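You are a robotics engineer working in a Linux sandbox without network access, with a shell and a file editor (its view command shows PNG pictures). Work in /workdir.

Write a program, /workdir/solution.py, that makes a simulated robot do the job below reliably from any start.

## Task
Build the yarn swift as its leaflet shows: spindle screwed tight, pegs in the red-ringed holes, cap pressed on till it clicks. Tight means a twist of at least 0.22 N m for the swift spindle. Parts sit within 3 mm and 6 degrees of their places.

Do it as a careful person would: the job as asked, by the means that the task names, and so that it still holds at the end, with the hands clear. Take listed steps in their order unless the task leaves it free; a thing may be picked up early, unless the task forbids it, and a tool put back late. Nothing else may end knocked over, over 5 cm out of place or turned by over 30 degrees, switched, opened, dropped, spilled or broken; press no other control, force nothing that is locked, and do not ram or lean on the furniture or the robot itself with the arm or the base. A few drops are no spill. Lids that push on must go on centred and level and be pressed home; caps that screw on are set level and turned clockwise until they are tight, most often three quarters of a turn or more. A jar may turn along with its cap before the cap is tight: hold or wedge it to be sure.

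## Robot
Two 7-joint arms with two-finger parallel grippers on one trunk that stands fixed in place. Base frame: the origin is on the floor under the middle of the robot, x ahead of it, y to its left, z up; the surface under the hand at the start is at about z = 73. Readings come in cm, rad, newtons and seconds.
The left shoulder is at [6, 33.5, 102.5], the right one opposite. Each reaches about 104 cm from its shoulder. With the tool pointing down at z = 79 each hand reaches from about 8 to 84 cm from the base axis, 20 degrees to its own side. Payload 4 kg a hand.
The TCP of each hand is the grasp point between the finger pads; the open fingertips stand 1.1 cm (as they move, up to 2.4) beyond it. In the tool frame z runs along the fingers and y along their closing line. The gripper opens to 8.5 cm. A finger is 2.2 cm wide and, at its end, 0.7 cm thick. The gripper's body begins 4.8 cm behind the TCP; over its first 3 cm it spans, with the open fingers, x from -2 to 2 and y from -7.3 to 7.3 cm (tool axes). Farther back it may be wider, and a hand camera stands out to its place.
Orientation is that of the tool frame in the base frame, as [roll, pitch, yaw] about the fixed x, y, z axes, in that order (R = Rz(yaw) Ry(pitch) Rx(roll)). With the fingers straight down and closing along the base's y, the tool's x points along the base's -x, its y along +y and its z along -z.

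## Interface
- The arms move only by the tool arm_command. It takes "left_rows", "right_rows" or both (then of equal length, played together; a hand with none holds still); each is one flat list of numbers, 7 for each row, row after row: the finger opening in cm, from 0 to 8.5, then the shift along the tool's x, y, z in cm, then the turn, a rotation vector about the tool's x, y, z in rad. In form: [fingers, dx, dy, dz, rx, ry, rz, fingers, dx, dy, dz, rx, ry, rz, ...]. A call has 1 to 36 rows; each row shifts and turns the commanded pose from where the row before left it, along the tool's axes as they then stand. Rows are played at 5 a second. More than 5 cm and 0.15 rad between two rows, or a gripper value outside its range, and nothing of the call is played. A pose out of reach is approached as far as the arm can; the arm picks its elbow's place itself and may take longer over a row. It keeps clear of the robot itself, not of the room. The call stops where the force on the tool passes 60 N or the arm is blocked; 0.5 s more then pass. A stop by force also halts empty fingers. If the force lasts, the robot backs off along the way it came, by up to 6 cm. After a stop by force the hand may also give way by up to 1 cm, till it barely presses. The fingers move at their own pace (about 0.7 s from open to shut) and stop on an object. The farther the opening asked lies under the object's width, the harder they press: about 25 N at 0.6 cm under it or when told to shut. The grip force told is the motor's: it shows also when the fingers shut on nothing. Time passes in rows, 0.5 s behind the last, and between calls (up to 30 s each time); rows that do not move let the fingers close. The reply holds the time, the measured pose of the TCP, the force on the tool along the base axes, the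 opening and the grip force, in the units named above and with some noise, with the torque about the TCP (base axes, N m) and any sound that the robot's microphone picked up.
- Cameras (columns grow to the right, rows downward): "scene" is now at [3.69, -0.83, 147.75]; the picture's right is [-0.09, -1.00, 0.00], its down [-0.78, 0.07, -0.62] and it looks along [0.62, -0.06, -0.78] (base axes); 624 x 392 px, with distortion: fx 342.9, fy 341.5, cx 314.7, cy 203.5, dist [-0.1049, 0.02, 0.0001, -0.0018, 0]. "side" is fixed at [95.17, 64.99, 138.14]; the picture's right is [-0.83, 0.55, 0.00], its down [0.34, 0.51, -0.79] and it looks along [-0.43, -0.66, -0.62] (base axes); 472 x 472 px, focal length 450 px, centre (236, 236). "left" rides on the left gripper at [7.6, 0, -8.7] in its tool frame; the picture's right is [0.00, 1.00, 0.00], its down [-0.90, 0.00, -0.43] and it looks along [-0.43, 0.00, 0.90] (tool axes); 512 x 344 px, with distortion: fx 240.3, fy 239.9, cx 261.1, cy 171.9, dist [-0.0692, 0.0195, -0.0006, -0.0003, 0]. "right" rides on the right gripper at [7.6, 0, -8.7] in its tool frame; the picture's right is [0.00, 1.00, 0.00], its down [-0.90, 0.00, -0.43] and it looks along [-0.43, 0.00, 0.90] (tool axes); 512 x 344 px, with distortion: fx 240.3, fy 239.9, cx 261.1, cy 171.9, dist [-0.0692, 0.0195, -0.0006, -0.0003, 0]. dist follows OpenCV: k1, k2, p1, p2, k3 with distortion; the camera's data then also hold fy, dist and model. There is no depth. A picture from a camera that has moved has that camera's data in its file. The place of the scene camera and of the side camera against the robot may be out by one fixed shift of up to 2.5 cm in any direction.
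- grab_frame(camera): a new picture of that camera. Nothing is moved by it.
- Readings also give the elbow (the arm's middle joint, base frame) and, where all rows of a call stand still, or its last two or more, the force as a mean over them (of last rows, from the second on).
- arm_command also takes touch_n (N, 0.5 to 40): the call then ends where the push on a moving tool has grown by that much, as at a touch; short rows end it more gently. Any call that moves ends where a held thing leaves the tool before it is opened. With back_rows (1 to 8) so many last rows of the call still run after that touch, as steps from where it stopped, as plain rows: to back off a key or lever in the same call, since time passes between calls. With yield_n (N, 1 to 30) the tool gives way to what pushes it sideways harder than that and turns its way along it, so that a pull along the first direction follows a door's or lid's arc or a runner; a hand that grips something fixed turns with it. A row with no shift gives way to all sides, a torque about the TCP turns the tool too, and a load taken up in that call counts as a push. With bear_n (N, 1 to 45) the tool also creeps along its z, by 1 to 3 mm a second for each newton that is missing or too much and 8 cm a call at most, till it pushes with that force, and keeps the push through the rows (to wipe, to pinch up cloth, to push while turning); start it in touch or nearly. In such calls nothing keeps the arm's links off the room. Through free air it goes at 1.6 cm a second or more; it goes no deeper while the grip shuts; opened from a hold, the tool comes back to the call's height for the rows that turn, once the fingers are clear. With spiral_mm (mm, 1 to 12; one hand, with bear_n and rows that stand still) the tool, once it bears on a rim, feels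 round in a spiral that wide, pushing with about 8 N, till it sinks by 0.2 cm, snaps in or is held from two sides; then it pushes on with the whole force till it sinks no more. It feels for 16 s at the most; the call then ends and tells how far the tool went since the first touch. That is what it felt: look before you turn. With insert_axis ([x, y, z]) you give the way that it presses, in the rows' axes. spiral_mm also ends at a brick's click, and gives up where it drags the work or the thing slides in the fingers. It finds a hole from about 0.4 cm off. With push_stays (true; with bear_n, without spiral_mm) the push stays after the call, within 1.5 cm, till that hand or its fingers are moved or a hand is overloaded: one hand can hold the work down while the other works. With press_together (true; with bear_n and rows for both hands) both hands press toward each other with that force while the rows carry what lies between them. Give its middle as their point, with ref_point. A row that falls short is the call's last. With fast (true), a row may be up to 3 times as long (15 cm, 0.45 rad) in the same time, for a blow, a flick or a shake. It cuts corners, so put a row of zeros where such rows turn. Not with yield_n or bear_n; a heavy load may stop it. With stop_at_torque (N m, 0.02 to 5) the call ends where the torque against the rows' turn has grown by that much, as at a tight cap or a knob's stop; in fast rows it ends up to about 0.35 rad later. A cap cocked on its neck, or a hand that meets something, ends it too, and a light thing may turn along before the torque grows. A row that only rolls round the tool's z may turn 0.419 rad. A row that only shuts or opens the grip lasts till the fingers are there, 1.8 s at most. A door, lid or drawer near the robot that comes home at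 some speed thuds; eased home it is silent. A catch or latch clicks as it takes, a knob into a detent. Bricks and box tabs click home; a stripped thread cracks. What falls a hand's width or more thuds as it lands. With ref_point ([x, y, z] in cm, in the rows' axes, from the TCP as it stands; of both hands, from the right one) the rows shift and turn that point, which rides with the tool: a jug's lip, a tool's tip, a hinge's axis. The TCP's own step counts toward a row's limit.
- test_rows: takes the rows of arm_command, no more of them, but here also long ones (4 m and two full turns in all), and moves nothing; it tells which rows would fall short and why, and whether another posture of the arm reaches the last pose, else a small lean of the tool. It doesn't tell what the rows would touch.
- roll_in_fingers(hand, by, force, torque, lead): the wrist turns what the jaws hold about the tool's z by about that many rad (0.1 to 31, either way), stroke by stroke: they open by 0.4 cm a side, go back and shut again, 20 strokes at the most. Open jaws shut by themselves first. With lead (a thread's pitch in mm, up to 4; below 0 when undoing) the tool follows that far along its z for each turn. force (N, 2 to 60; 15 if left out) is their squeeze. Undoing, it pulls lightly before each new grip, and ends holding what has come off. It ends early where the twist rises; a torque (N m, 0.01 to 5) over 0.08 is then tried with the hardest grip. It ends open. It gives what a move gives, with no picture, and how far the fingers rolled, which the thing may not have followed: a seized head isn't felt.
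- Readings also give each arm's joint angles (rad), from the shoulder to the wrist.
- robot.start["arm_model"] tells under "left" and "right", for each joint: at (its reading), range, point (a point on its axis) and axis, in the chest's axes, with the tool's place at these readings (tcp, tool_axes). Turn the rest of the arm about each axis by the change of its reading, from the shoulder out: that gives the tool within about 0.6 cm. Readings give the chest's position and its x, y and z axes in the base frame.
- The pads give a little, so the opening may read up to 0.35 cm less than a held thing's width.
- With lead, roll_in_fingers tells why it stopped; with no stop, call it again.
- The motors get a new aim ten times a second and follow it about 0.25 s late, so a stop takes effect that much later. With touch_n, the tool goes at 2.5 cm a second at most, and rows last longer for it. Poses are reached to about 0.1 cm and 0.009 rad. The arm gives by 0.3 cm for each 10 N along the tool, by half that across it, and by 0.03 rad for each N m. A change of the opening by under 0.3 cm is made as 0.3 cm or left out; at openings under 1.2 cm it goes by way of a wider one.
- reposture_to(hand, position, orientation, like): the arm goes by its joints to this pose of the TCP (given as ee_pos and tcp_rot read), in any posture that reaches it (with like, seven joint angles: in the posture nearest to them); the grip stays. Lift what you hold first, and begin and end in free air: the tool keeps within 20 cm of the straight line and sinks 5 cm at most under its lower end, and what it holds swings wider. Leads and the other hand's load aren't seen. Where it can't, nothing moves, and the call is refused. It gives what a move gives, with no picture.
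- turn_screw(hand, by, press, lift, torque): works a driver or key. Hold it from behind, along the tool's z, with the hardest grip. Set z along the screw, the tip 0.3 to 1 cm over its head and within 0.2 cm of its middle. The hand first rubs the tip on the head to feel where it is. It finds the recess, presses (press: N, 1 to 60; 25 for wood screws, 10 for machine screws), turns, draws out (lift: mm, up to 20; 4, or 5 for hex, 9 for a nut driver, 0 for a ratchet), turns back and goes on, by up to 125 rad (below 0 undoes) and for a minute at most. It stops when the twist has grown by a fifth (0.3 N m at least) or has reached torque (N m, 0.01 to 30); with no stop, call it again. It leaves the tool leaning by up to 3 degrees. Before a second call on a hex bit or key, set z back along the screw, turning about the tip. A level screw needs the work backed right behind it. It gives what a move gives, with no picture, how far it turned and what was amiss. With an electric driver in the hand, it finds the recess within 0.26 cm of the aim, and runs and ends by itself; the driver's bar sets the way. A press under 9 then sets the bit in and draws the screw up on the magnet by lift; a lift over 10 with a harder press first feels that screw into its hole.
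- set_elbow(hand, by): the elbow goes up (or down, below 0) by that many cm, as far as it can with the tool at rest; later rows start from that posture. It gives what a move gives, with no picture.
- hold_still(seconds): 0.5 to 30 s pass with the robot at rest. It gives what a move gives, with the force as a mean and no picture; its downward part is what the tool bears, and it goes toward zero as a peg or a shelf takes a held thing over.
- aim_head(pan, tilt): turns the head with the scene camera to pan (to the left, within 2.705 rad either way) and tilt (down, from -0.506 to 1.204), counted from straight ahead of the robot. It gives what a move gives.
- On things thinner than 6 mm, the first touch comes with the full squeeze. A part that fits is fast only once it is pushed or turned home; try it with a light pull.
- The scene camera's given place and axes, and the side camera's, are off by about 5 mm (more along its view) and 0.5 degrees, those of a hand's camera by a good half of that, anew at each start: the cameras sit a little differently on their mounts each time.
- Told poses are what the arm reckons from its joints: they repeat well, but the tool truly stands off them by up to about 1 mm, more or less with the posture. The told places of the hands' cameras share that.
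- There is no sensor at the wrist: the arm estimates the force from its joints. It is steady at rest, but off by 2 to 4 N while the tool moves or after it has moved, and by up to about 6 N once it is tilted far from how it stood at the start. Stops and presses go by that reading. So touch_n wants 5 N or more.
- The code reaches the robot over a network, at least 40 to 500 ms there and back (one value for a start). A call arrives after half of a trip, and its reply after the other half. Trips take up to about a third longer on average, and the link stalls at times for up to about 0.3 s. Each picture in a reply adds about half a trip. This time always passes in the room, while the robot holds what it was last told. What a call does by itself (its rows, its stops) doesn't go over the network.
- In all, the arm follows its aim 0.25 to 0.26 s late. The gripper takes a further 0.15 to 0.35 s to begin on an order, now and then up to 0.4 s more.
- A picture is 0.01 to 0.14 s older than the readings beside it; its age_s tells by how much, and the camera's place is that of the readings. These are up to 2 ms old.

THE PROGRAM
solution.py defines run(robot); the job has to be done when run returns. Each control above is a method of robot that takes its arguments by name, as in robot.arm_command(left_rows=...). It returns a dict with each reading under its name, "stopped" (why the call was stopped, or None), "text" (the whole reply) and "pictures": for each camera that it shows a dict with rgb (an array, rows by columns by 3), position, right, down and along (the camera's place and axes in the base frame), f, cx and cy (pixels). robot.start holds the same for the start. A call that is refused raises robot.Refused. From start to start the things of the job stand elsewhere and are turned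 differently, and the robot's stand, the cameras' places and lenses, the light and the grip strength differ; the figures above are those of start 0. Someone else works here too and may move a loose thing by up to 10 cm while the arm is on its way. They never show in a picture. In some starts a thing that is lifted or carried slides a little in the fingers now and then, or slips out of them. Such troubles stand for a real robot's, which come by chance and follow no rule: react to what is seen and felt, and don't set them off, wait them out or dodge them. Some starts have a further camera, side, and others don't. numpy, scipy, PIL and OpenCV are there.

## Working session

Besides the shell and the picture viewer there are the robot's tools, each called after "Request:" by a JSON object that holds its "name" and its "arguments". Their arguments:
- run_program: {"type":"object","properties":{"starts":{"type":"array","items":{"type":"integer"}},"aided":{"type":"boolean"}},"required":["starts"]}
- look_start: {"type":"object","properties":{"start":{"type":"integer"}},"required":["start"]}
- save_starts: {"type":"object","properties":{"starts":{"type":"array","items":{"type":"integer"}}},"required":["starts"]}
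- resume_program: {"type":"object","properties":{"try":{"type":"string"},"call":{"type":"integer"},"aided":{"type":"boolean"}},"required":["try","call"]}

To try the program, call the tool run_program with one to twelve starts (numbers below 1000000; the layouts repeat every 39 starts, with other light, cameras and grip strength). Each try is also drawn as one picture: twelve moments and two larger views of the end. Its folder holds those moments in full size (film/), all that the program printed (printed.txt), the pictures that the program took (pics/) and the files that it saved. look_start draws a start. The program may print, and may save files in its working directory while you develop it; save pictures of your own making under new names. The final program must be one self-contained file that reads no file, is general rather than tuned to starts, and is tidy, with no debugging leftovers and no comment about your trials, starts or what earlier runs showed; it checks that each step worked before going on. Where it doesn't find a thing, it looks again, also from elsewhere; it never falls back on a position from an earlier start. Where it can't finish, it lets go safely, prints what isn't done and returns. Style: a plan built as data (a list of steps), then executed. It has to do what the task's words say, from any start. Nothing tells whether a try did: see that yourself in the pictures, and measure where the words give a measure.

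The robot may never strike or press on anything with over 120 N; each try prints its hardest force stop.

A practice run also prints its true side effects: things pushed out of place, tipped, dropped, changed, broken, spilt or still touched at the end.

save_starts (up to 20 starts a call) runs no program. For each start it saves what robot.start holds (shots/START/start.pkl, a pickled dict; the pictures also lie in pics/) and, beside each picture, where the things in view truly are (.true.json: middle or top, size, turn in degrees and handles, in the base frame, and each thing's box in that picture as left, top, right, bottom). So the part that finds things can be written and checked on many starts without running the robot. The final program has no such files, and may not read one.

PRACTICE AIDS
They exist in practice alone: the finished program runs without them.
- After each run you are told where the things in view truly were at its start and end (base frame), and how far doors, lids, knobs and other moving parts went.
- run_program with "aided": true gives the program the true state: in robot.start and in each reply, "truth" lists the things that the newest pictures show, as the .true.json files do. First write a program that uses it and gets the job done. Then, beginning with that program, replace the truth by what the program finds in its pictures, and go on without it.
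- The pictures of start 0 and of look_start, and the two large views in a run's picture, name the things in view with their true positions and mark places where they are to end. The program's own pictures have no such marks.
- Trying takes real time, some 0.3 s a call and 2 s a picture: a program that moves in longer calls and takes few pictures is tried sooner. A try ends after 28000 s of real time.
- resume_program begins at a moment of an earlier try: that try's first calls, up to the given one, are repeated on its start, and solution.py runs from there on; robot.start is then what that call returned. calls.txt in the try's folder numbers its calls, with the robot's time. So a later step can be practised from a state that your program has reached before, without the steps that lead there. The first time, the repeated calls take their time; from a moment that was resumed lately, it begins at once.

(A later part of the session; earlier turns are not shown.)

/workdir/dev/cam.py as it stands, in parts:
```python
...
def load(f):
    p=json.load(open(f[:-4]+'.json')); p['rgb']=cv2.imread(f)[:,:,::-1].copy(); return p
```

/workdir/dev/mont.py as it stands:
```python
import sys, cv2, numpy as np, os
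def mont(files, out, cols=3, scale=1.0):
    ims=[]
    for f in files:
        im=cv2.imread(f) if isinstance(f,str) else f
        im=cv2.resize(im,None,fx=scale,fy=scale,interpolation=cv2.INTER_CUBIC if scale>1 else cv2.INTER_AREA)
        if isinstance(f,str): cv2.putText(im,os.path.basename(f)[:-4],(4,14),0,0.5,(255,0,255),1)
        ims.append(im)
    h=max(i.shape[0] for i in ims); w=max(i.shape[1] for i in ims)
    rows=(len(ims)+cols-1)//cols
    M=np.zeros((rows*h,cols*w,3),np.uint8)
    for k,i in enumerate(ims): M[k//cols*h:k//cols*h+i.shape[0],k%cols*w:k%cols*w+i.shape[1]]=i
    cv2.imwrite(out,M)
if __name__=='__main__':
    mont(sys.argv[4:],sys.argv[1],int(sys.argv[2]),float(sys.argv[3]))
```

```bash
mkdir -p /workdir/src; cd /workdir; cat > src/a_geometry.py <<'E'
"""Builds the yarn swift of the leaflet with two arms and their hand cameras.

Lengths are in cm and poses are 4 x 4 matrices in the robot's base frame. Parts are
found by their colour, measured by fitting their edges, and measured again in the
fingers before they are mated. PLAN, at the end of the file, lists the steps.
"""
from collections import namedtuple
from functools import lru_cache

import cv2
import numpy as np
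from scipy.spatial import ConvexHull, cKDTree
from scipy.spatial.transform import Rotation

X, Y, Z = np.eye(3)
DEG = np.pi / 180


class Setback(Exception):
    """Something did not go as expected; the step looks again and starts over."""


# ---------------------------------------------------------------- poses

def shift(offset):
    pose = np.eye(4)
    pose[:3, 3] = offset
    return pose


def turn(vector):
    pose = np.eye(4)
    pose[:3, :3] = Rotation.from_rotvec(np.asarray(vector, float)).as_matrix()
    return pose


def flat(x, y, z, yaw=0.0):
    return shift([x, y, z]) @ turn(Z * yaw)


def twist(six):
    return shift(six[:3]) @ turn(six[3:])


def inverse(pose):
    return np.linalg.inv(pose)


def carry(pose, points):
    return np.asarray(points) @ pose[:3, :3].T + pose[:3, 3]


def place_of(pose):
    return pose[:3, 3]


def yaw_of(pose):
    return np.arctan2(pose[1, 0], pose[0, 0])


def rotation_vector(matrix):
    return Rotation.from_matrix(matrix[..., :3, :3]).as_rotvec()


def wrap(angle, period=2 * np.pi):
    return (angle + period / 2) % period - period / 2


def length(vectors):
    return np.linalg.norm(vectors, axis=-1)


def unit(vectors):
    return vectors / np.maximum(length(vectors), 1e-9)[..., None]


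def circle(radius, z=0.0, count=24, x=0.0):
    angles = np.arange(count) * 2 * np.pi / count
    return np.c_[x + radius * np.cos(angles), radius * np.sin(angles), np.full(count, z)]


def lattice(*axes):
    return np.stack(np.meshgrid(*axes, indexing="ij"), -1).reshape(-1, len(axes))


# ---------------------------------------------------------------- shapes

class Solid:
    """A convex body, given by its corners."""

    def __init__(self, corners):
        self.corners = np.asarray(corners, float)
        self.hull = ConvexHull(self.corners)
        self.planes = np.unique(self.hull.equations.round(4), axis=0)
        self.low, self.high = self.corners.min(0), self.corners.max(0)

    def distance(self, points):
        return (points @ self.planes[:, :3].T + self.planes[:, 3]).max(-1)

    def hides(self, eye, points, shrink):
        """Which of the points the body covers, seen from the eye."""
        near = self.planes[:, :3] @ eye + self.planes[:, 3] + shrink
        far = points @ self.planes[:, :3].T + self.planes[:, 3] + shrink
        cut = near / np.where(np.abs(near - far) < 1e-9, 1e-9, near - far)
        enter = np.where(near > 0, np.where(far > 0, 2, cut), 0).max(1)
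        leave = np.where((near <= 0) & (far > 0), cut, 1).min(1)
        return enter < leave

    def skin(self, spacing):
        """Points spread over the surface."""
        points = []
        for a, b, c in self.corners[self.hull.simplices]:
            n = int(max(length(b - a), length(c - a), length(c - b)) / spacing * 2) + 1
            u, v = lattice(range(n + 1), range(n + 1)).T / n
            points.append((a + u[:, None] * (b - a) + v[:, None] * (c - a))[u + v <= 1.001])
        points = np.vstack(points)
        _, first = np.unique(np.round(points / spacing), axis=0, return_index=True)
        return np.vstack([self.corners, points[first]])


def box(xs, ys, zs):
    return Solid(lattice(xs, ys, zs))


def rod(*rings, count=12):
    """A turned body through (radius, height) rings."""
    return Solid(np.vstack([circle(r, z, count) for r, z in rings]))


def line(a, b, weight=1.0):
    """Samples of a straight edge: point, tangent and weight in each row."""
    a, b = np.asarray(a, float), np.asarray(b, float)
    count = max(2, int(length(b - a) / 0.25))
    inset = min(0.15 / length(b - a), 0.35)
    points = a + np.linspace(inset, 1 - inset, count)[:, None] * (b - a)
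    return np.c_[points, np.tile(unit(b - a), (count, 1)), np.full(count, weight)]


def hoop(radius, z, x=0.0, weight=1.0):
    points = circle(radius, z, int(12 + radius * 16), x)
    return np.c_[points, unit(np.cross(Z, points - [x, 0, z])), np.full(len(points), weight)]


def outline(corners, weight=1.0):
    return np.vstack([line(a, b, weight) for a, b in zip(corners, np.roll(corners, -1, 0))])


class Shape:
    """What a thing fills (solids), which edges it shows, and its turned profiles."""

    def __init__(self, solids, edges=(), profiles=()):
        self.solids = solids
        self.edges = np.vstack([np.empty((0, 7)), *edges])
        self.low = np.min([s.low for s in solids], 0)
        self.high = np.max([s.high for s in solids], 0)
        flanks = [line([r0, 0, z0], [r1, 0, z1]) for profile in profiles
                  for (r0, z0), (r1, z1) in zip(profile, profile[1:])]
        self.flanks = np.vstack([np.empty((0, 7)), *flanks])

    @property
    @lru_cache(None)
    def skin(self):
        return np.vstack([solid.skin(0.9) for solid in self.solids])

    def distance(self, points, reach=4.0):
        result = np.full(len(points), reach)
        for solid in self.solids:
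            near = ((points > solid.low - reach) & (points < solid.high + reach)).all(1)
            if near.any():
                result[near] = np.minimum(result[near], solid.distance(points[near]))
        return result

    def contours(self, eye):
        """The fixed edges, and the flanks' outlines as they are seen from the eye."""
        r, _, z, dr, _, dz, weight = self.flanks.T
        cosine = (r + dr * (eye[2] - z) / dz) / max(np.hypot(eye[0], eye[1]), 1e-6)
        seen = np.abs(cosine) < 0.9
        rows = [self.edges]
        for side in (1, -1):
            angle = np.arctan2(eye[1], eye[0]) + side * np.arccos(np.clip(cosine, -1, 1))
            c, s = np.cos(angle), np.sin(angle)
            rows.append(np.c_[r * c, r * s, z, dr * c, dr * s, dz, weight][seen])
        return np.vstack(rows)


class Thing:
    def __init__(self, kind, shape, pose):
        self.kind, self.shape, self.pose = kind, shape, pose

    def at(self, pose):
        return Thing(self.kind, self.shape, pose)

    def distance(self, points):
        return self.shape.distance(carry(inverse(self.pose), points))

    def hides(self, eye, points, shrink=0.04):
        back = inverse(self.pose)
        eye, points = carry(back, eye), carry(back, points)
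        return np.any([solid.hides(eye, points, shrink) for solid in self.shape.solids], 0)

E
cat > src/b_kit.py <<'E'

# ---------------------------------------------------------------- the kit
# Bars lie along their x with the origin in the middle of the underside. Turned parts
# stand along their z with the origin on the face that they rest on when fitted.

BORE = 0.425
FOOT_HEIGHT, ARM_HEIGHT, WASHER_HEIGHT, CAP_HEIGHT = 2.0, 1.6, 0.4, 2.6
KNOB_RADIUS, KNOB_HEIGHT, STUD, PIN, PIN_RADIUS = 2.1, 3.6, 1.6, 3.4, 0.39
TENON, PEG_HEIGHT, RING_AT = 1.6, 8.0, 14.0
SURFACE_GUESS, BOARD_THICKNESS = 73.0, 0.9


def bar(span, width, height, notch_up, holes=()):
    """A bar with a half-lap notch and a bore in its middle."""
    x, y, notch, middle = span / 2, width / 2, width / 2 + 0.04, height / 2
    back, face = (0, height) if notch_up else (height, 0)
    solids = [box((-x, -notch), (-y, y), (0, height)), box((notch, x), (-y, y), (0, height)),
              box((-notch - 0.2, notch + 0.2), (-y, y), (back, middle))]
    side = [(-x, back), (x, back), (x, face), (notch, face), (notch, middle),
            (-notch, middle), (-notch, face), (-x, face)]
    edges = [outline([(a, s * y, z) for a, z in side], 0.5) for s in (1, -1)]
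    edges += [line((a, -y, z), (a, y, z)) for a, z in side]
    edges.append(hoop(BORE, middle if notch_up else height, weight=2.0))
    for a in (s * hole for hole in holes for s in (1, -1)):
        edges.append(hoop(1.25 if abs(a) == RING_AT else BORE, height, a, 2.0))
    edges = np.vstack(edges)
    return Shape(solids, [edges[edges[:, 2] > 0.1]])


def turned(profiles, hoops):
    solids = [rod(a, b) for profile in profiles for a, b in zip(profile, profile[1:])]
    return Shape(solids, [hoop(*ring) for ring in hoops], profiles)


PEG_PROFILE = [(0.9, 0), (0.88, 0.8), (0.62, 2.6), (0.6, 3.8), (0.85, 6.0), (0.88, 7.0), (0.6, 8.0)]
SHAPES = {
    "foot": bar(20, 3.4, FOOT_HEIGHT, True),
    "cross bar": bar(20, 3.4, FOOT_HEIGHT, False),
    "dark arm": bar(39, 3.0, ARM_HEIGHT, True, (10, RING_AT, 18)),
    "pale arm": bar(39, 3.0, ARM_HEIGHT, False, (10, RING_AT, 18)),
    "washer": turned([[(2.0, 0), (2.0, WASHER_HEIGHT)]],
                     [(2.0, WASHER_HEIGHT), (2.0, 0), (0.45, WASHER_HEIGHT, 0, 2.0)]),
    "spindle": turned([[(PIN_RADIUS, -STUD), (PIN_RADIUS, 0)],
                       [(KNOB_RADIUS - 0.03, 0), (KNOB_RADIUS - 0.03, KNOB_HEIGHT)],
                       [(PIN_RADIUS, KNOB_HEIGHT), (PIN_RADIUS, KNOB_HEIGHT + PIN)]],
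                      [(KNOB_RADIUS - 0.05, 0), (KNOB_RADIUS - 0.05, KNOB_HEIGHT),
                       (0.3, -STUD), (0.3, KNOB_HEIGHT + PIN)]),
    "peg": turned([[(PIN_RADIUS, -TENON), (PIN_RADIUS, 0)], PEG_PROFILE],
                  [(0.9, 0), (0.3, -TENON)]),
    "cap": turned([[(1.3, 0), (1.3, 1.9), (1.0, CAP_HEIGHT)]], [(1.3, 0), (1.0, CAP_HEIGHT)]),
}

# The work board has its origin in the middle of its top, with x pointing away from the robot.
BOARD_HALF = np.array([29.0, 43.0])
PEG_SOCKETS = lattice((-9.0, -1.0), (-25.0, -34.0))
SPINDLE_SOCKET, WASHER_POST = np.array([-4.0, 35.0]), np.array([-14.0, 35.0])
SOCKET_HEIGHT, POST_HEIGHT = 1.8, 0.8


def block(x, y, half, height):
    return box((x - half, x + half), (y - half, y + half), (0, height))


def board_shape():
    corners = np.c_[BOARD_HALF * [(1, 1), (-1, 1), (-1, -1), (1, -1)], np.zeros(4)]
    solids = [block(*at, 1.25, SOCKET_HEIGHT) for at in PEG_SOCKETS]
    solids += [block(*SPINDLE_SOCKET, 1.2, 2.0), block(*WASHER_POST, 1.0, POST_HEIGHT)]
    return Shape(solids, [outline(corners)[::4]])


SHAPES["board"] = board_shape()
SHAPES["leaflet"] = Shape([Solid([(x, y, z) for x, z in ((-9.7, 0), (9.7, 0), (9.7, 26.5), (8.5, 26.5))
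                                  for y in (-21, 21)])])


# ---------------------------------------------------------------- the hand

FULL_OPENING = 8.5
CAMERA = np.array([[0, -0.9028, -0.4301, 7.6], [1, 0, 0, 0], [0, -0.4301, 0.9028, -8.65], [0, 0, 0, 1]])


def fingertip(opening):
    """How far the fingertips stand beyond the TCP."""
    return np.sqrt(5.7 ** 2 - (opening / 2 - 0.55) ** 2) - 3.24


@lru_cache(None)
def finger_shape(opening):
    y, tip = opening / 2, fingertip(opening)
    solids, edges = [], []
    for s in (1, -1):
        solids.append(box((-1.1, 1.1), (s * y, s * (y + 0.75)), (tip - 3.75, tip)))
        solids.append(box((-0.8, 0.8), (s * (y + 0.7), s * (y + 1.4)), (tip - 4, tip - 0.6)))
        solids.append(box((-1.4, 1.4), (s * y, s * (y + 3)), (tip - 5.4, tip - 3.75)))
        elbow = -6.0 - 0.35 * opening
        solids.append(Solid([(x, s * a, z) for x in (-1.95, 1.95) for a, z in (
            (y + 0.1, tip - 4), (y + 3, tip - 4.2), (6.5, elbow + 0.8), (6.2, elbow - 0.8), (0.8, -8))]))
    return Shape(solids, edges)


PALM = Shape([box((-2, 2), (-3.8, 3.8), (-9.5, -4.6)),
              rod((3.9, -9.5), (3.9, -22), (4.7, -27), (4.7, -35)),
              box((-5.6, -2.7), (-1.6, 1.6), (-11.8, -7.8)),
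              box((3.5, 9.8), (-1.5, 1.5), (-12.2, -7.9)),
              box((3.5, 8), (-4.8, 4.8), (-15.8, -13.6))])

E
cat > /tmp/a.py <<'E'
import sys; sys.path.insert(0,'dev')
from cam import *; from mont import mont
import pickle,glob
for n in range(39):
    s=pickle.load(open(f'shots/{n}/start.pkl','rb'))
    if s['right_joint angles'][0]>0 or s['left_joint angles'][2]>0.5 or n==27: print(n,s['left_joint angles'],s['right_joint angles'],s['right_elbow'])
ims=[]
for n in (0,30,22):
    S=pickle.load(open(f'runs/005_start{n}/shots.pkl','rb'))
    ims+=[s['rgb'][:,:,::-1] for s in S]
mont(ims,'/tmp/a.png',4,0.9)
S=pickle.load(open('runs/004_start0/shots.pkl','rb'))
mont([S[0]['rgb'][200:330,100:200,::-1],S[0]['rgb'][200:330,335:435,::-1],S[13]['rgb'][200:330,335:435,::-1]],'/tmp/b.png',3,6)
E
python3 /tmp/a.py
```

```text
2 [0.03, 0.588, -0.63, 1.347, 0.346, 1.314, 2.475] [0.71, 0.511, 1.176, 1.52, -0.475, 1.426, -2.653] [22.61, -19.9, 138.9]
3 [0.169, 0.618, -0.529, 1.232, 0.3, 1.37, 2.464] [0.681, 0.618, 1.342, 1.576, -0.606, 1.436, -2.436] [25.99, -18.11, 136.41]
6 [0.459, 0.37, -0.449, 1.489, 0.161, 1.319, 2.22] [0.565, 0.384, 1.203, 1.632, -0.367, 1.379, -2.457] [20.31, -25.0, 141.31]
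9 [0.897, 0.361, 0.141, 1.445, -0.052, 1.337, 2.389] [2.11, -0.721, 1.358, 1.689, 0.702, 1.618, 2.361] [20.89, -55.91, 134.49]
10 [0.876, 0.33, 0.138, 1.438, -0.045, 1.377, 2.403] [0.403, 0.513, 1.052, 1.382, -0.443, 1.492, -2.517] [25.8, -25.5, 138.9]
13 [0.777, 0.387, -0.024, 1.552, 0.01, 1.203, 2.339] [0.079, 0.454, 0.785, 1.354, -0.318, 1.459, -2.452] [24.8, -32.21, 140.11]
15 [0.613, 0.44, -0.339, 1.436, 0.147, 1.292, 2.18] [0.265, 0.209, 0.812, 1.655, -0.155, 1.342, -2.569] [15.1, -31.3, 143.5]
16 [0.878, 0.337, 0.138, 1.456, -0.045, 1.351, 2.403] [0.433, 0.255, 1.007, 1.532, -0.211, 1.473, -2.564] [16.5, -29.09, 143.09]
17 [0.775, 0.387, -0.068, 1.4, 0.026, 1.356, 2.297] [0.093, 0.468, 0.737, 1.543, -0.323, 1.257, -2.45] [25.3, -31.9, 139.8]
19 [0.733, 0.384, -0.12, 1.426, 0.045, 1.333, 2.288] [0.632, 0.419, 1.182, 1.576, -0.389, 1.412, -2.559] [20.78, -23.3, 140.7]
21 [0.3, 0.375, -0.377, 1.283, 0.136, 1.508, 2.48] [0.499, 0.438, 0.901, 1.536, -0.349, 1.337, -2.704] [22.38, -24.91, 140.38]
23 [0.138, 0.393, -0.555, 1.47, 0.209, 1.337, 2.435] [0.384, 0.62, 0.904, 1.328, -0.48, 1.415, -2.644] [29.29, -24.4, 136.4]
24 [0.691, 0.283, -0.063, 1.48, 0.017, 1.381, 2.386] [0.656, 0.363, 1.306, 1.527, -0.351, 1.517, -2.491] [18.9, -24.3, 141.6]
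26 [0.442, 0.379, -0.457, 1.552, 0.173, 1.253, 2.217] [0.496, 0.464, 0.918, 1.621, -0.386, 1.248, -2.646] [23.41, -24.5, 139.9]
27 [0.241, 0.37, -0.424, 1.379, 0.15, 1.424, 2.48] [-0.935, 0.415, -0.122, 1.407, 0.051, 1.321, -2.33] [15.6, -46.91, 141.01]
29 [0.428, 0.349, -0.452, 1.536, 0.155, 1.292, 2.244] [0.49, 0.393, 0.935, 1.52, -0.319, 1.388, -2.676] [20.99, -25.91, 141.19]
30 [0.703, 0.347, -0.084, 1.567, 0.03, 1.227, 2.349] [0.267, 0.475, 0.846, 1.55, -0.365, 1.281, -2.513] [25.2, -28.5, 139.7]
31 [0.852, 0.36, 0.091, 1.508, -0.035, 1.274, 2.386] [0.499, 0.464, 0.883, 1.569, -0.372, 1.283, -2.702] [23.31, -24.4, 139.89]
34 [0.122, 0.604, -0.55, 1.295, 0.311, 1.325, 2.473] [0.691, 0.419, 1.33, 1.48, -0.407, 1.557, -2.519] [20.31, -22.52, 140.72]
36 [0.794, 0.353, 0.005, 1.457, -0.002, 1.33, 2.353] [0.01, 0.59, 0.682, 1.295, -0.368, 1.379, -2.484] [29.8, -33.42, 137.2]
```

View /tmp/a.png

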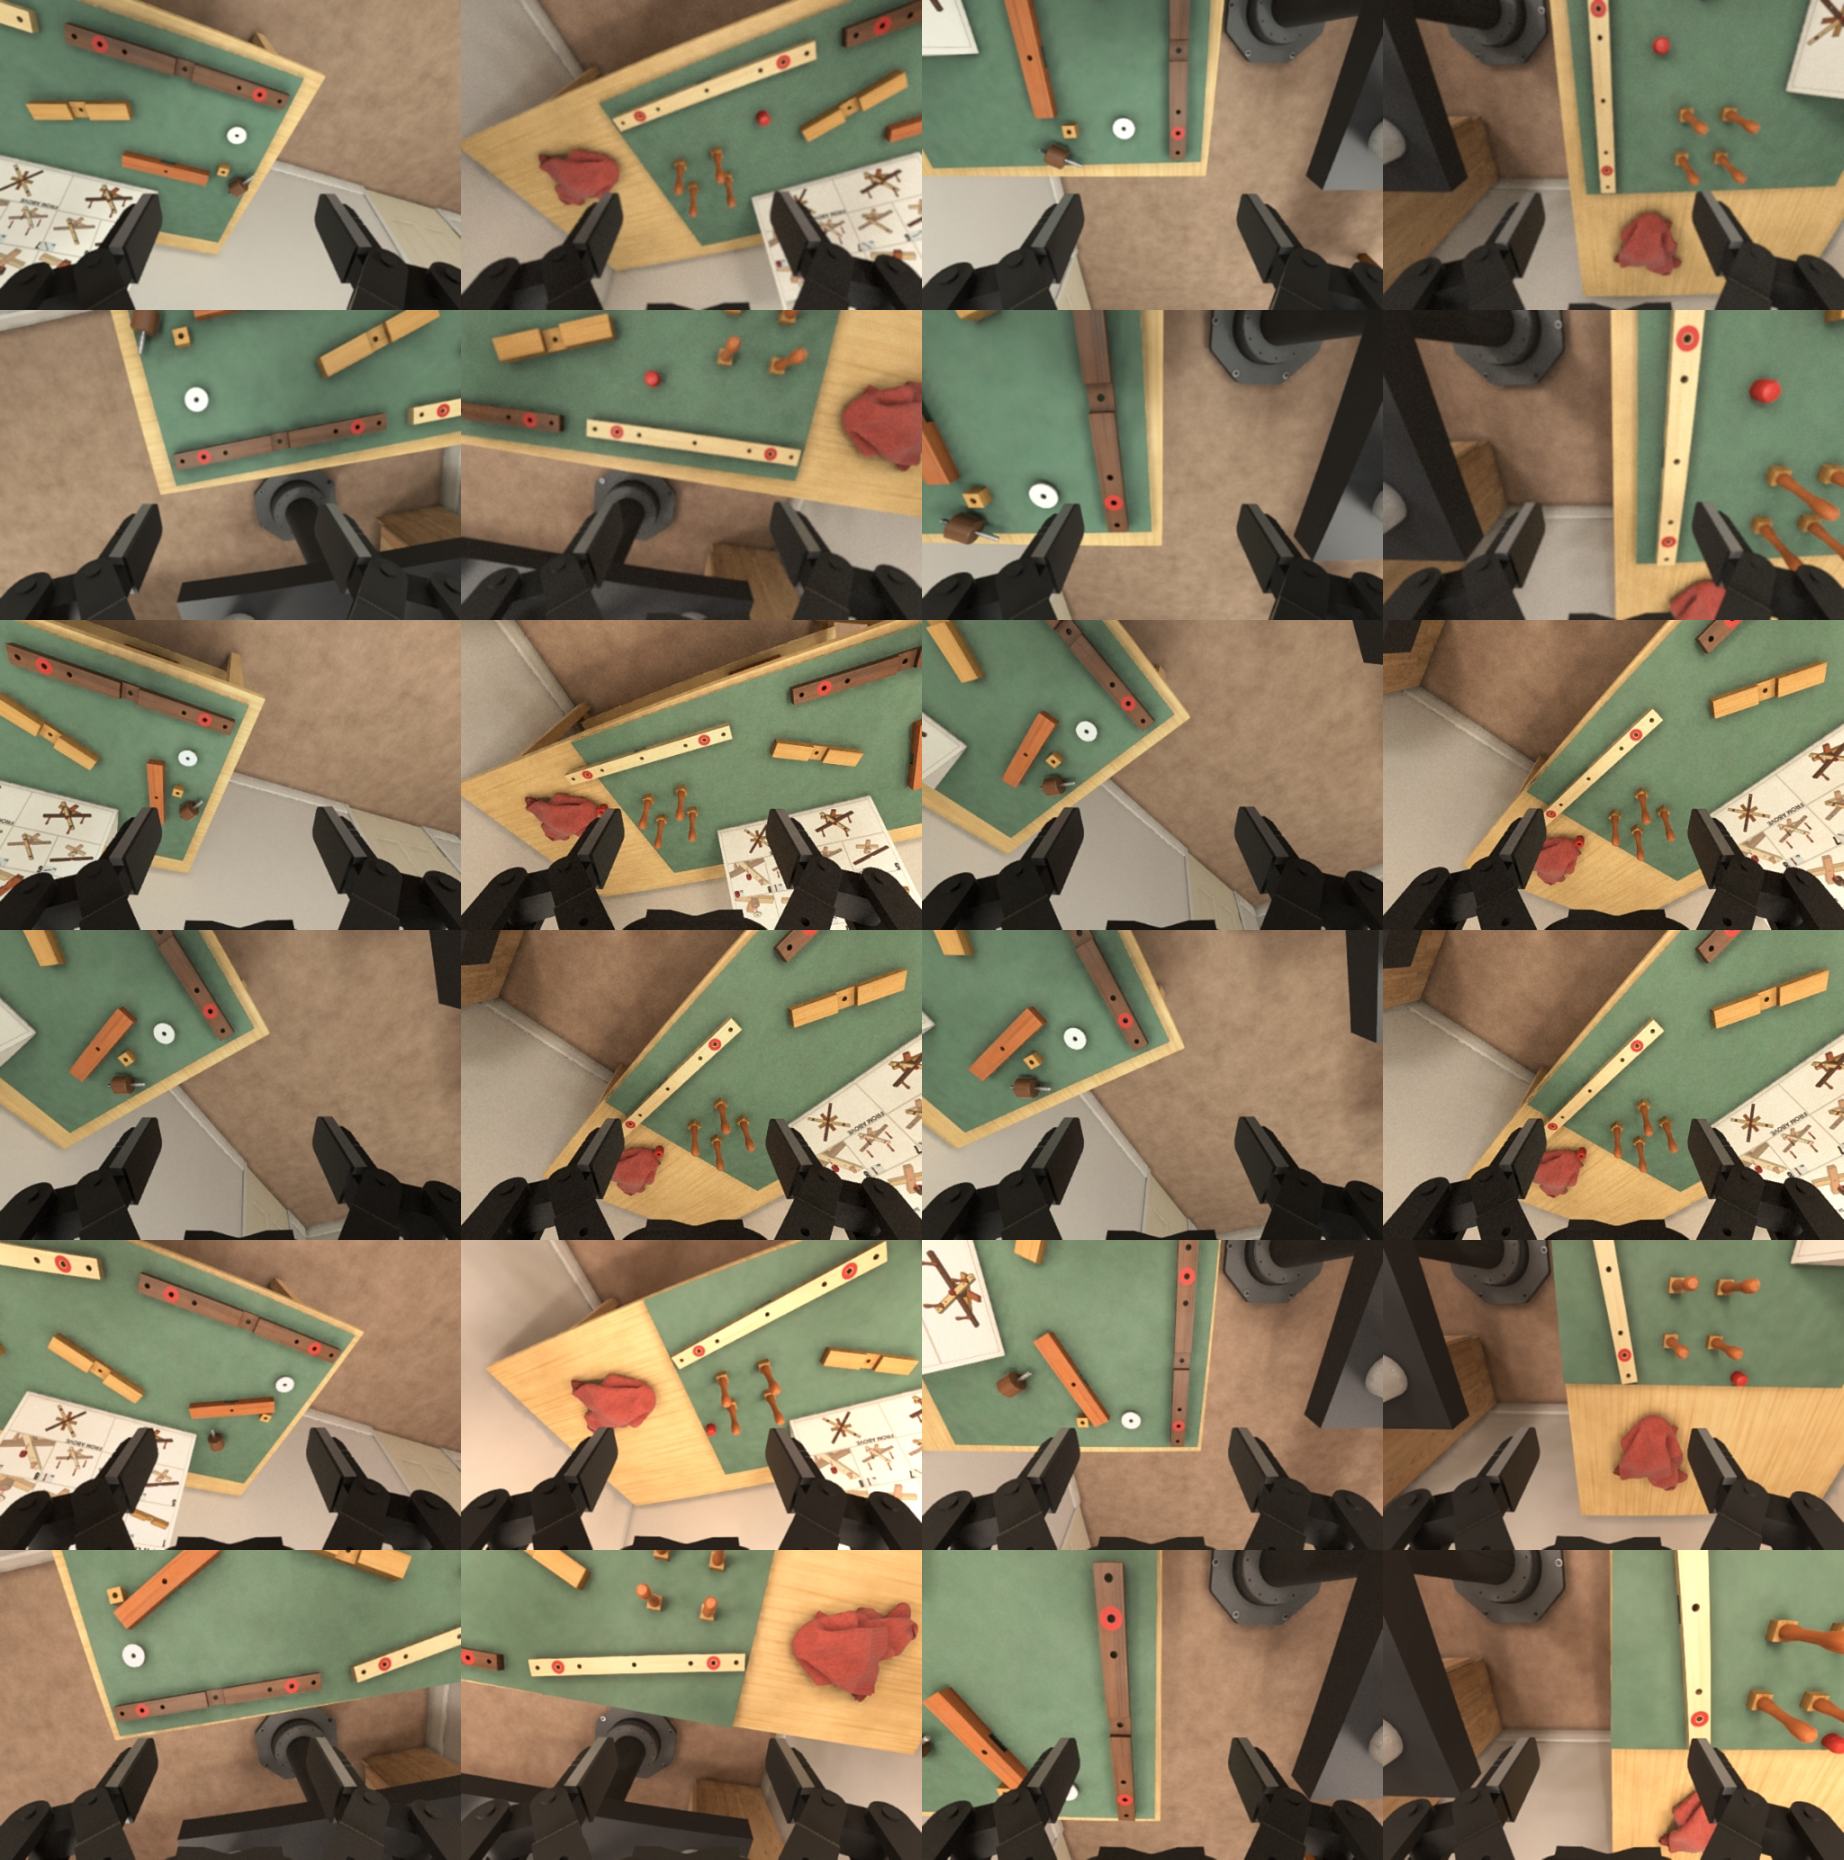

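View /tmp/b.png

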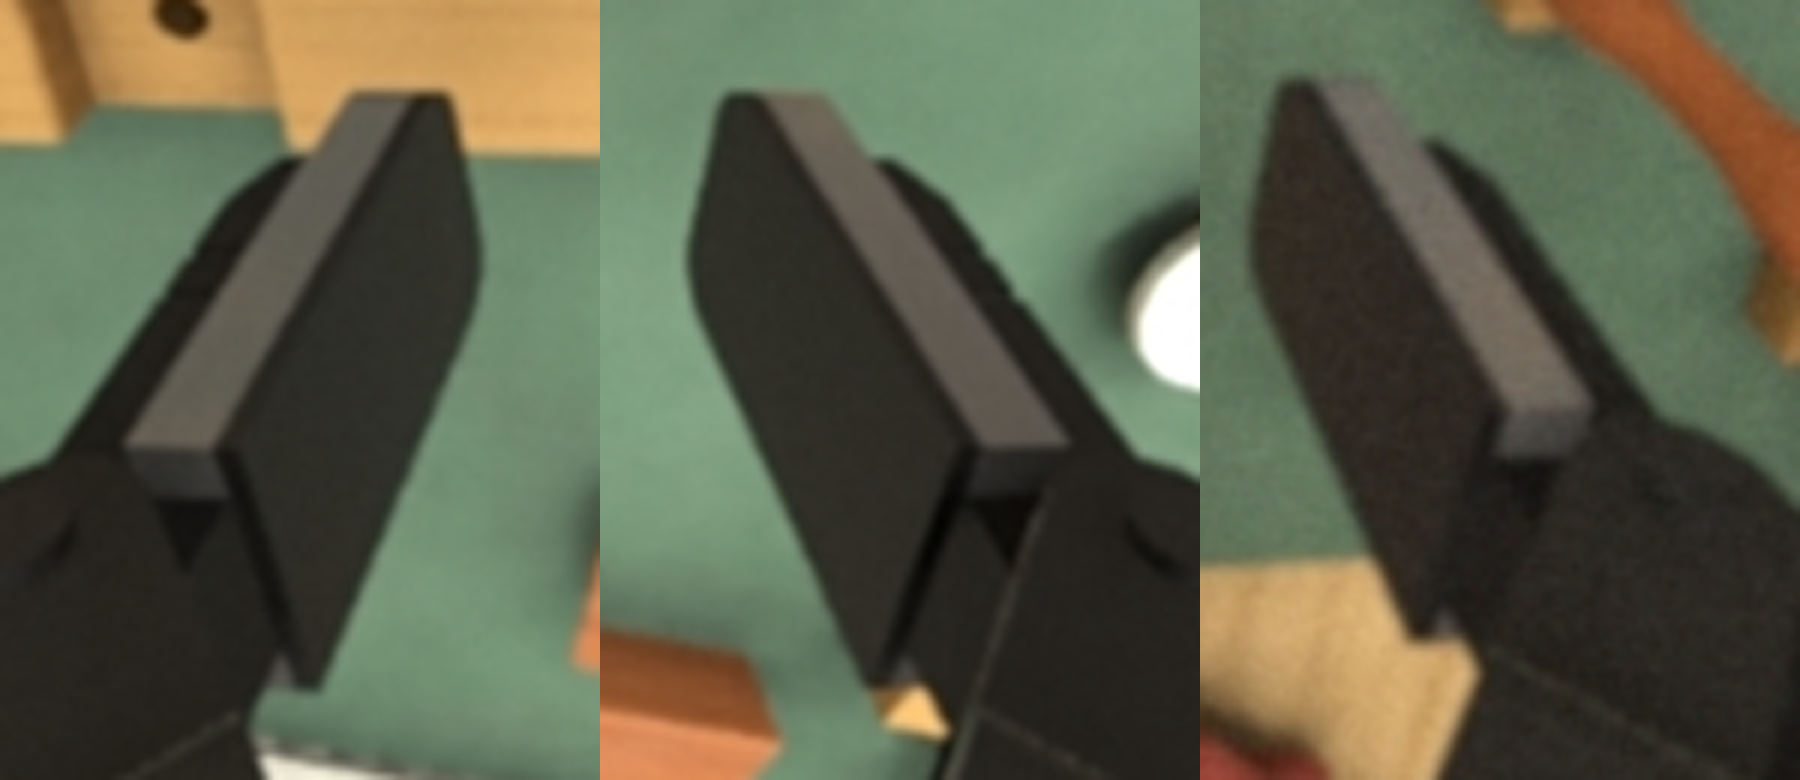

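```bash
cd /workdir; python3 - <<'E'
s=open('src/b_kit.py').read()
s=s.replace('''    solids, edges = [], []
    for s in (1, -1):
        solids.append(box((-1.1, 1.1), (s * y, s * (y + 0.75)), (tip - 3.75, tip)))''','''    solids = []
    for s in (1, -1):
        solids.append(box((-1.1, 1.1), (s * y, s * (y + 0.75)), (tip - 3.75, tip)))''')
s=s.replace('''    return Shape(solids, edges)


PALM''','''    return Shape(solids)


PAD_EDGES = [((-1.1, 4.25, -2.5), (-1.1, 4.25, 0.5)), ((-0.6, 4.25, 1.1), (0.6, 4.25, 1.1)),
             ((1.02, 4.35, 1.0), (1.02, 4.95, 1.0)), ((1.1, 4.4, -2.5), (1.1, 4.4, 0.5)),
             ((1.1, 4.45, -2.65), (1.1, 4.95, -2.65)), ((1.1, 5.0, -2.5), (1.1, 5.0, -0.3))]
OPEN_PADS = Shape([box((-1, 1), (-1, 1), (-20, -18))],
                  [line(np.multiply(a, (1, s, 1)), np.multiply(b, (1, s, 1)), 3.0)
                   for a, b in PAD_EDGES for s in (1, -1)])
PALM''')
open('src/b_kit.py','w').write(s)
E
cat > src/c_vision.py <<'E'

# ---------------------------------------------------------------- pictures

class View:
    """A hand camera's picture, freed of its distortion, and where it was taken."""

    def __init__(self, picture, opening, mount):
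        lens = np.array([[picture["f"], 0, picture["cx"]],
                         [0, picture.get("fy", picture["f"]), picture["cy"]], [0, 0, 1.0]])
        height, width = picture["rgb"].shape[:2]
        self.lens = lens + [[0, 0, 20], [0, 0, 12], [0, 0, 0]]
        u, v = cv2.initUndistortRectifyMap(lens, np.array(picture.get("dist", np.zeros(5)), float),
                                           None, self.lens, (width + 40, height + 24), cv2.CV_32FC1)
        self.image = cv2.remap(picture["rgb"].astype(np.float32), u, v, cv2.INTER_CUBIC,
                               borderMode=cv2.BORDER_REPLICATE)
        self.smooth = cv2.GaussianBlur(self.image, (0, 0), 0.6)
        self.inside = (u > 1) & (u < width - 2) & (v > 1) & (v < height - 2)
        told = shift(picture["position"])
        told[:3, :3] = Rotation.from_matrix(
            np.array([picture["right"], picture["down"], picture["along"]]).T).as_matrix()
        self.tool = told @ inverse(CAMERA)
        self.mount = mount
        self.opening = opening

    @property
    def camera(self):
        return self.tool @ self.mount

    def project(self, points, camera=None):
        """Pixels and depths of points of the base frame."""
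        local = carry(inverse(self.camera if camera is None else camera), points) @ self.lens.T
        return local[..., :2] / np.maximum(local[..., 2:], 0.5), local[..., 2]

    def hand(self):
        return [Thing("fingers", finger_shape(round(self.opening, 1)), self.tool)]

    def shadow(self, things, margin):
        """The pixels that the things cover, widened by a margin."""
        mask = np.zeros(self.inside.shape, np.uint8)
        for thing in things:
            for solid in thing.shape.solids:
                pixels, depth = self.project(carry(thing.pose, solid.corners))
                if (depth > 0.5).sum() > 2:
                    corners = pixels[depth > 0.5].clip(-4000, 4000).round().astype(np.int32)
                    cv2.fillConvexPoly(mask, cv2.convexHull(corners), 1)
        return cv2.dilate(mask, np.ones((2 * margin + 1,) * 2, np.uint8)) > 0


def sample(image, pixels):
    pixels = pixels.astype(np.float32)
    return cv2.remap(image, pixels[..., 0], pixels[..., 1], cv2.INTER_LINEAR)


# ---------------------------------------------------------------- fitting edges

Edges = namedtuple("Edges", "points normals weights pixels offsets strengths")


def visible_edges(view, thing, blockers):
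    """The thing's edge samples that show clearly in the view: points, pixels, normals, weights."""
    eye = place_of(view.camera)
    rows = thing.shape.contours(carry(inverse(thing.pose), eye))
    points = carry(thing.pose, rows[:, :3])
    pixels, depth = view.project(points)
    ahead, _ = view.project(carry(thing.pose, rows[:, :3] + 0.05 * rows[:, 3:6]))
    normals = unit(ahead - pixels)[:, ::-1] * [1, -1]
    keep = (depth > 3) & (length(ahead - pixels) > 0.012 * view.lens[0, 0] / np.maximum(depth, 1))
    keep &= sample(view.inside.astype(np.float32), pixels[None])[0] > 0.99
    keep[keep] = ~thing.hides(eye, points[keep], 0.06)
    for other in blockers:
        keep[keep] = ~other.hides(eye, points[keep], -0.12 if other.kind == "fingers" else 0.06)
    rows, points, pixels, normals = rows[keep], points[keep], pixels[keep], normals[keep]
    weights = rows[:, 6].copy()
    a, b = cKDTree(pixels).query_pairs(3.5, output_type="ndarray").T
    gap = np.abs(((pixels[a] - pixels[b]) * normals[a]).sum(1))
    crowded = (np.abs((normals[a] * normals[b]).sum(1)) > 0.97) & (gap > 0.6) & (gap < 2.6)
    weights[np.r_[a[crowded], b[crowded]]] *= 0.15
    return rows[:, :3], pixels, normals, weights


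def seek_edges(view, thing, blockers, reach):
    """Looks across each visible edge of the thing for the steps in the picture."""
    points, pixels, normals, weights = visible_edges(view, thing, blockers)
    if len(points) < 4:
        return None
    steps = np.arange(-reach - 1.5, reach + 1.6, 0.5)
    across = pixels[:, None] + steps[:, None] * normals[:, None]
    along = normals[:, None, ::-1] * [0.7, -0.7]
    colours = sum(sample(view.smooth, across + k * along) for k in (-1, 0, 1)) / 3
    slope = length(colours[:, 4:] - colours[:, :-4]) / 2
    before, peak, after = slope[:, :-2], slope[:, 1:-1], slope[:, 2:]
    bend = np.minimum(before - 2 * peak + after, -1e-6)
    offsets = steps[3:-3] + 0.25 * (before - after) / bend
    strength = np.where((peak > before) & (peak >= after), np.clip((peak - 2.5) / 10, 0, 1), 0)
    strength *= np.sqrt(peak / np.maximum(peak.max(1, keepdims=True), 1e-6))
    best = np.argsort(-strength, 1)[:, :4]
    return Edges(points, normals, weights, pixels, np.take_along_axis(offsets, best, 1),
                 np.take_along_axis(strength, best, 1))


def match(edges, pixels, slack):
    """For each sample the miss to its likeliest step, and how well that step supports it."""
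    misses = edges.offsets - ((pixels - edges.pixels) * edges.normals).sum(-1)[..., None]
    support = edges.strengths / (1 + (misses / slack) ** 2) ** 2
    best = support.argmax(-1)[..., None]
    return np.take_along_axis(misses, best, -1)[..., 0], np.take_along_axis(support, best, -1)[..., 0]


Sight = namedtuple("Sight", "view thing blockers links")
Link = namedtuple("Link", "unknown frame sign")


def moved(sight, values):
    """The pose of a sight's thing against its view, with the unknown twists applied."""
    pose = sight.thing.pose
    for link in sight.links:
        motion = twist(values[link.unknown])
        pose = link.frame @ (motion if link.sign > 0 else inverse(motion)) @ inverse(link.frame) @ pose
    return sight.thing.at(pose)


def adjust(sights, spreads, reaches, start=None):
    """Finds the twists, with the given prior spreads, that lay the edges on the pictures.

    Returns the twists and for each sight the share and the amount of edge that is borne out.
    """
    prior = 1 / np.maximum(np.ravel(spreads), 1e-5) ** 2
    values = np.zeros((len(spreads), 6)) if start is None else np.array(start, float)
    for reach in reaches:
        found = [seek_edges(s.view, moved(s, values), s.blockers, reach) for s in sights]
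        for slack in (reach * 0.6, reach * 0.45, reach * 0.3):
            normal, pull = np.diag(prior), -prior * values.ravel()
            for sight, edges in zip(sights, found):
                if edges is None:
                    continue
                view = sight.view
                points = carry(moved(sight, values).pose, edges.points)
                pixels, depth = view.project(points)
                miss, support = match(edges, pixels, slack)
                rate = edges.normals @ view.lens[:2]
                rate[:, 2] -= (edges.normals * pixels).sum(1)
                rate = rate / depth[:, None] @ view.camera[:3, :3].T
                columns = np.concatenate([6 * link.unknown + np.arange(6) for link in sight.links])
                jacobian = np.hstack([link.sign * part @ link.frame[:3, :3] for link in sight.links
                                      for part in (rate, np.cross(points - place_of(link.frame), rate))])
                weighted = jacobian.T * (support * edges.weights / max(slack, 1.0))
                normal[np.ix_(columns, columns)] += weighted @ jacobian
                pull[columns] += weighted @ miss
            values += np.linalg.solve(normal, pull).reshape(-1, 6)
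    scores = []
    for sight, edges in zip(sights, found):
        if edges is None:
            scores.append((0.0, 0.0))
            continue
        pixels, _ = sight.view.project(carry(moved(sight, values).pose, edges.points))
        amount = match(edges, pixels, 1.5)[1] @ edges.weights
        scores.append((amount / edges.weights.sum(), amount))
    return values, np.array(scores)

E
cat > dev/lib.py <<'E'
import pickle, glob, json, sys, os, time
sys.path.insert(0,'/workdir/dev')
from mont import mont
_src=''.join(open(f).read() for f in sorted(glob.glob('/workdir/src/*.py')))
exec(compile(_src,'src','exec'),globals())
open('/tmp/src.py','w').write(_src)
np.set_printoptions(suppress=True,linewidth=200,precision=3)
NAMES={'swift foot':'foot','short cross bar':'cross bar','white nylon washer':'washer','dark swift arm':'dark arm','pale swift arm':'pale arm','skein peg':'peg','swift spindle':'spindle','red spindle cap':'cap','green work board':'board','yarn swift leaflet':'leaflet'}
def truth(n):
    T={}
    for f in sorted(glob.glob(f'/workdir/shots/{n%39}/pics/*.true.json')):
        for t in json.load(open(f))['things']:
            if t['name'] in NAMES: T[(t['name'],tuple(t['centre']))]=t
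    out=[]
    for t in T.values():
        k=NAMES[t['name']]; x,y,z=t['centre']; yaw=t['yaw']*DEG; z0=t['foot_top_z'][0]
        if k in('board','leaflet'): yaw+=np.pi/2; z0=73.9
        if k=='peg': z0+=TENON
        P=flat(x,y,z0,yaw)
        if k=='spindle': P=flat(x,y,z)
        out.append(Thing(k,SHAPES[k],P))
    return out
def draw(view,things,blockers=(),scale=3,crop=True,pad=25):
    im=cv2.resize(np.clip(view.image[:,:,::-1],0,255).astype(np.uint8),None,fx=scale,fy=scale,interpolation=cv2.INTER_CUBIC)
    allp=[]
    for t in things:
        bl=[b for b in blockers if b is not t and b.pose is not t.pose]+(view.hand() if t.kind!='pads' else [])
        _,px,nr,w=visible_edges(view,t,bl)
        allp.append(px)
        for p,ww in zip(px,w): cv2.circle(im,tuple(int(v) for v in np.round(((p+0.5)*scale-0.5)*16)),16,(255,255,0) if ww>0.35 else (255,0,255),-1,cv2.LINE_AA,4)
    allp=np.vstack(allp)
    if crop and len(allp):
        lo=np.maximum((allp.min(0)-pad)*scale,0).astype(int); hi=((allp.max(0)+pad)*scale).astype(int)
        im=im[lo[1]:hi[1],lo[0]:hi[0]]
    return im
def shots(run):
    return pickle.load(open(f'/workdir/runs/{run}/shots.pkl','rb'))
E
cat > /tmp/cal.py <<'E'
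exec(open('/workdir/dev/lib.py').read())
def calib(S,n,pads=True,viewsig=(0.03,0.001),zsig=0.3,hands=('left','right')):
    T=[t for t in truth(n) if t.kind in('foot','cross bar','dark arm','pale arm')]
    allT=[t for t in truth(n) if t.kind!='spindle']
    spreads=[[.3]*3+[.006]*3]*2+[[0,0,zsig,0,0,0]]+[[1,1,0,0,0,.05]]*len(T)
    sights=[];V=[]
    for s in S:
        if s['cam'] not in hands: continue
        v=View(s,8.5,CAMERA); h=int(s['cam']=='right'); V.append((v,h))
        spreads.append([viewsig[0]]*3+[viewsig[1]]*3); k=len(spreads)-1
        for i,t in enumerate(T):
            sights.append(Sight(v,t,v.hand()+[o for o in allT if o.kind!=t.kind],[Link(3+i,t.pose,1),Link(2,np.eye(4),1),Link(k,v.tool,-1),Link(h,v.camera,-1)]))
        if pads: sights.append(Sight(v,Thing('pads',OPEN_PADS,v.tool),[],[Link(h,v.camera,-1)]))
    x,sc=adjust(sights,spreads,(8,6,4,3,2,2))
    return x,sc,sights,V
if __name__=='__main__':
    S=[s for s in shots('004_start0') if s['tag']=='cal']
    S2=shots('005_start0')
    for nm,SS in (('cal',S),('survey',S2),('both',S+S2)):
      for pads in (False,True):
        t=time.time(); x,sc,sights,V=calib(SS,0,pads)
        print(nm,pads,round(time.time()-t,1)); print(x[:2]*[1,1,1,100,100,100],x[2,2],x[3:7,[0,1,5]].ravel()); print('view rms',x[7:].std(0)*[1,1,1,100,100,100])
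    print(sc.T)
    ims=[]
    for k in (0,6):
        v=V[k][0]; ims.append(draw(v,[moved(s,x) for s in sights if s.view is v],scale=3,crop=False))
    mont(ims,'/tmp/a.png',1)
E
python3 /tmp/cal.py
```

```text
cal False 1.5
[[-0.185 -0.07   0.379  0.121  0.229  0.296]
 [-0.03  -0.102 -0.043 -0.048  0.392  0.539]] 0.049339805669114355 [ 0.056  0.096 -0.     0.015 -0.148 -0.004 -0.01   0.057  0.007 -0.026  0.105  0.01 ]
view rms [0.008 0.01  0.013 0.047 0.039 0.031]
cal True 1.6
[[-0.202 -0.136  0.448  0.035  0.259  0.139]
 [-0.05  -0.161 -0.021 -0.087  0.442  0.574]] -0.020015318692130343 [ 0.048  0.125  0.001  0.044 -0.153 -0.003 -0.012  0.06   0.009 -0.026  0.12   0.009]
view rms [0.007 0.011 0.015 0.046 0.036 0.031]
survey False 1.1
[[-0.13  -0.03   0.276  0.112  0.144  0.314]
 [-0.041 -0.034 -0.141 -0.005  0.39   0.577]] 0.14883385815416958 [ 0.064  0.084 -0.001  0.006 -0.156 -0.002 -0.018  0.045  0.006 -0.03   0.091  0.009]
view rms [0.007 0.005 0.006 0.029 0.019 0.019]
survey True 1.2
[[-0.192 -0.139  0.464  0.068  0.206  0.229]
 [-0.045 -0.162 -0.018 -0.084  0.42   0.613]] -0.041540294323062055 [ 0.068  0.139 -0.001  0.02  -0.191 -0.001 -0.019  0.09   0.007 -0.029  0.125  0.009]
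view rms [0.007 0.008 0.006 0.024 0.022 0.022]
both False 2.7
[[-0.174 -0.065  0.369  0.132  0.204  0.334]
 [-0.036 -0.094 -0.054 -0.042  0.405  0.56 ]] 0.058146403485420384 [ 0.063  0.093 -0.001  0.003 -0.156 -0.003 -0.011  0.061  0.007 -0.027  0.102  0.01 ]
view rms [0.007 0.01  0.012 0.039 0.033 0.028]
both True 2.9
[[-0.198 -0.136  0.453  0.055  0.242  0.185]
 [-0.049 -0.162 -0.02  -0.091  0.442  0.585]] -0.024991106501469216 [ 0.056  0.126  0.     0.031 -0.163 -0.002 -0.013  0.071  0.008 -0.027  0.12   0.009]
view rms [0.008 0.012 0.013 0.039 0.034 0.029]
[[  0.901   0.911   0.872   0.858   0.744   0.834   0.873   0.89    0.      0.737   0.934   0.      0.851   0.928   0.706   0.903   0.959   0.816   0.828   0.676   0.888   0.      0.878   0.943
    0.726   0.834   0.905   0.874   0.      0.724   0.832   0.      0.819   0.796   0.729   0.      0.      0.      0.788   0.729   0.      0.      0.706   0.799   0.673   0.828   0.      0.753
    0.789   0.665   0.873   0.      0.824   0.82    0.67    0.      0.      0.      0.85    0.739   0.9     0.914   0.842   0.884   0.723   0.851   0.844   0.811   0.818   0.726   0.      0.883
    0.783   0.      0.743   0.      0.      0.      0.808   0.721   0.904   0.932   0.826   0.839   0.686   0.823   0.      0.766   0.797   0.596   0.876   0.933   0.873   0.      0.732   0.708
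    0.      0.      0.801   0.73 ]
 [137.41  125.688 387.418  86.841 178.677  34.764  99.086 390.007   0.    176.762  36.415   0.    424.712  15.775 169.365 164.164  51.778 418.333 154.065 162.268 112.509   0.    386.792  45.255
  174.206  20.385  13.582 322.421   0.    173.816 126.72    0.     80.294 300.524 174.893   0.      0.      0.    328.085 174.87    0.      0.     27.888 384.024 161.468 164.026   0.    143.819
  372.093 159.644  27.92    0.     60.561 331.526 160.774   0.      0.      0.    286.074 177.426 175.889 145.667 406.609  61.432 173.461 162.455  37.565 148.272 378.207 174.205   0.    119.603
  251.784   0.    178.258   0.      0.      0.    311.167 172.932 155.773  13.048 390.348 115.408 164.536 163.014   0.    164.191 365.559 143.084  10.509  34.534 256.079   0.    175.744   3.896
    0.      0.    336.576 175.319]]
```

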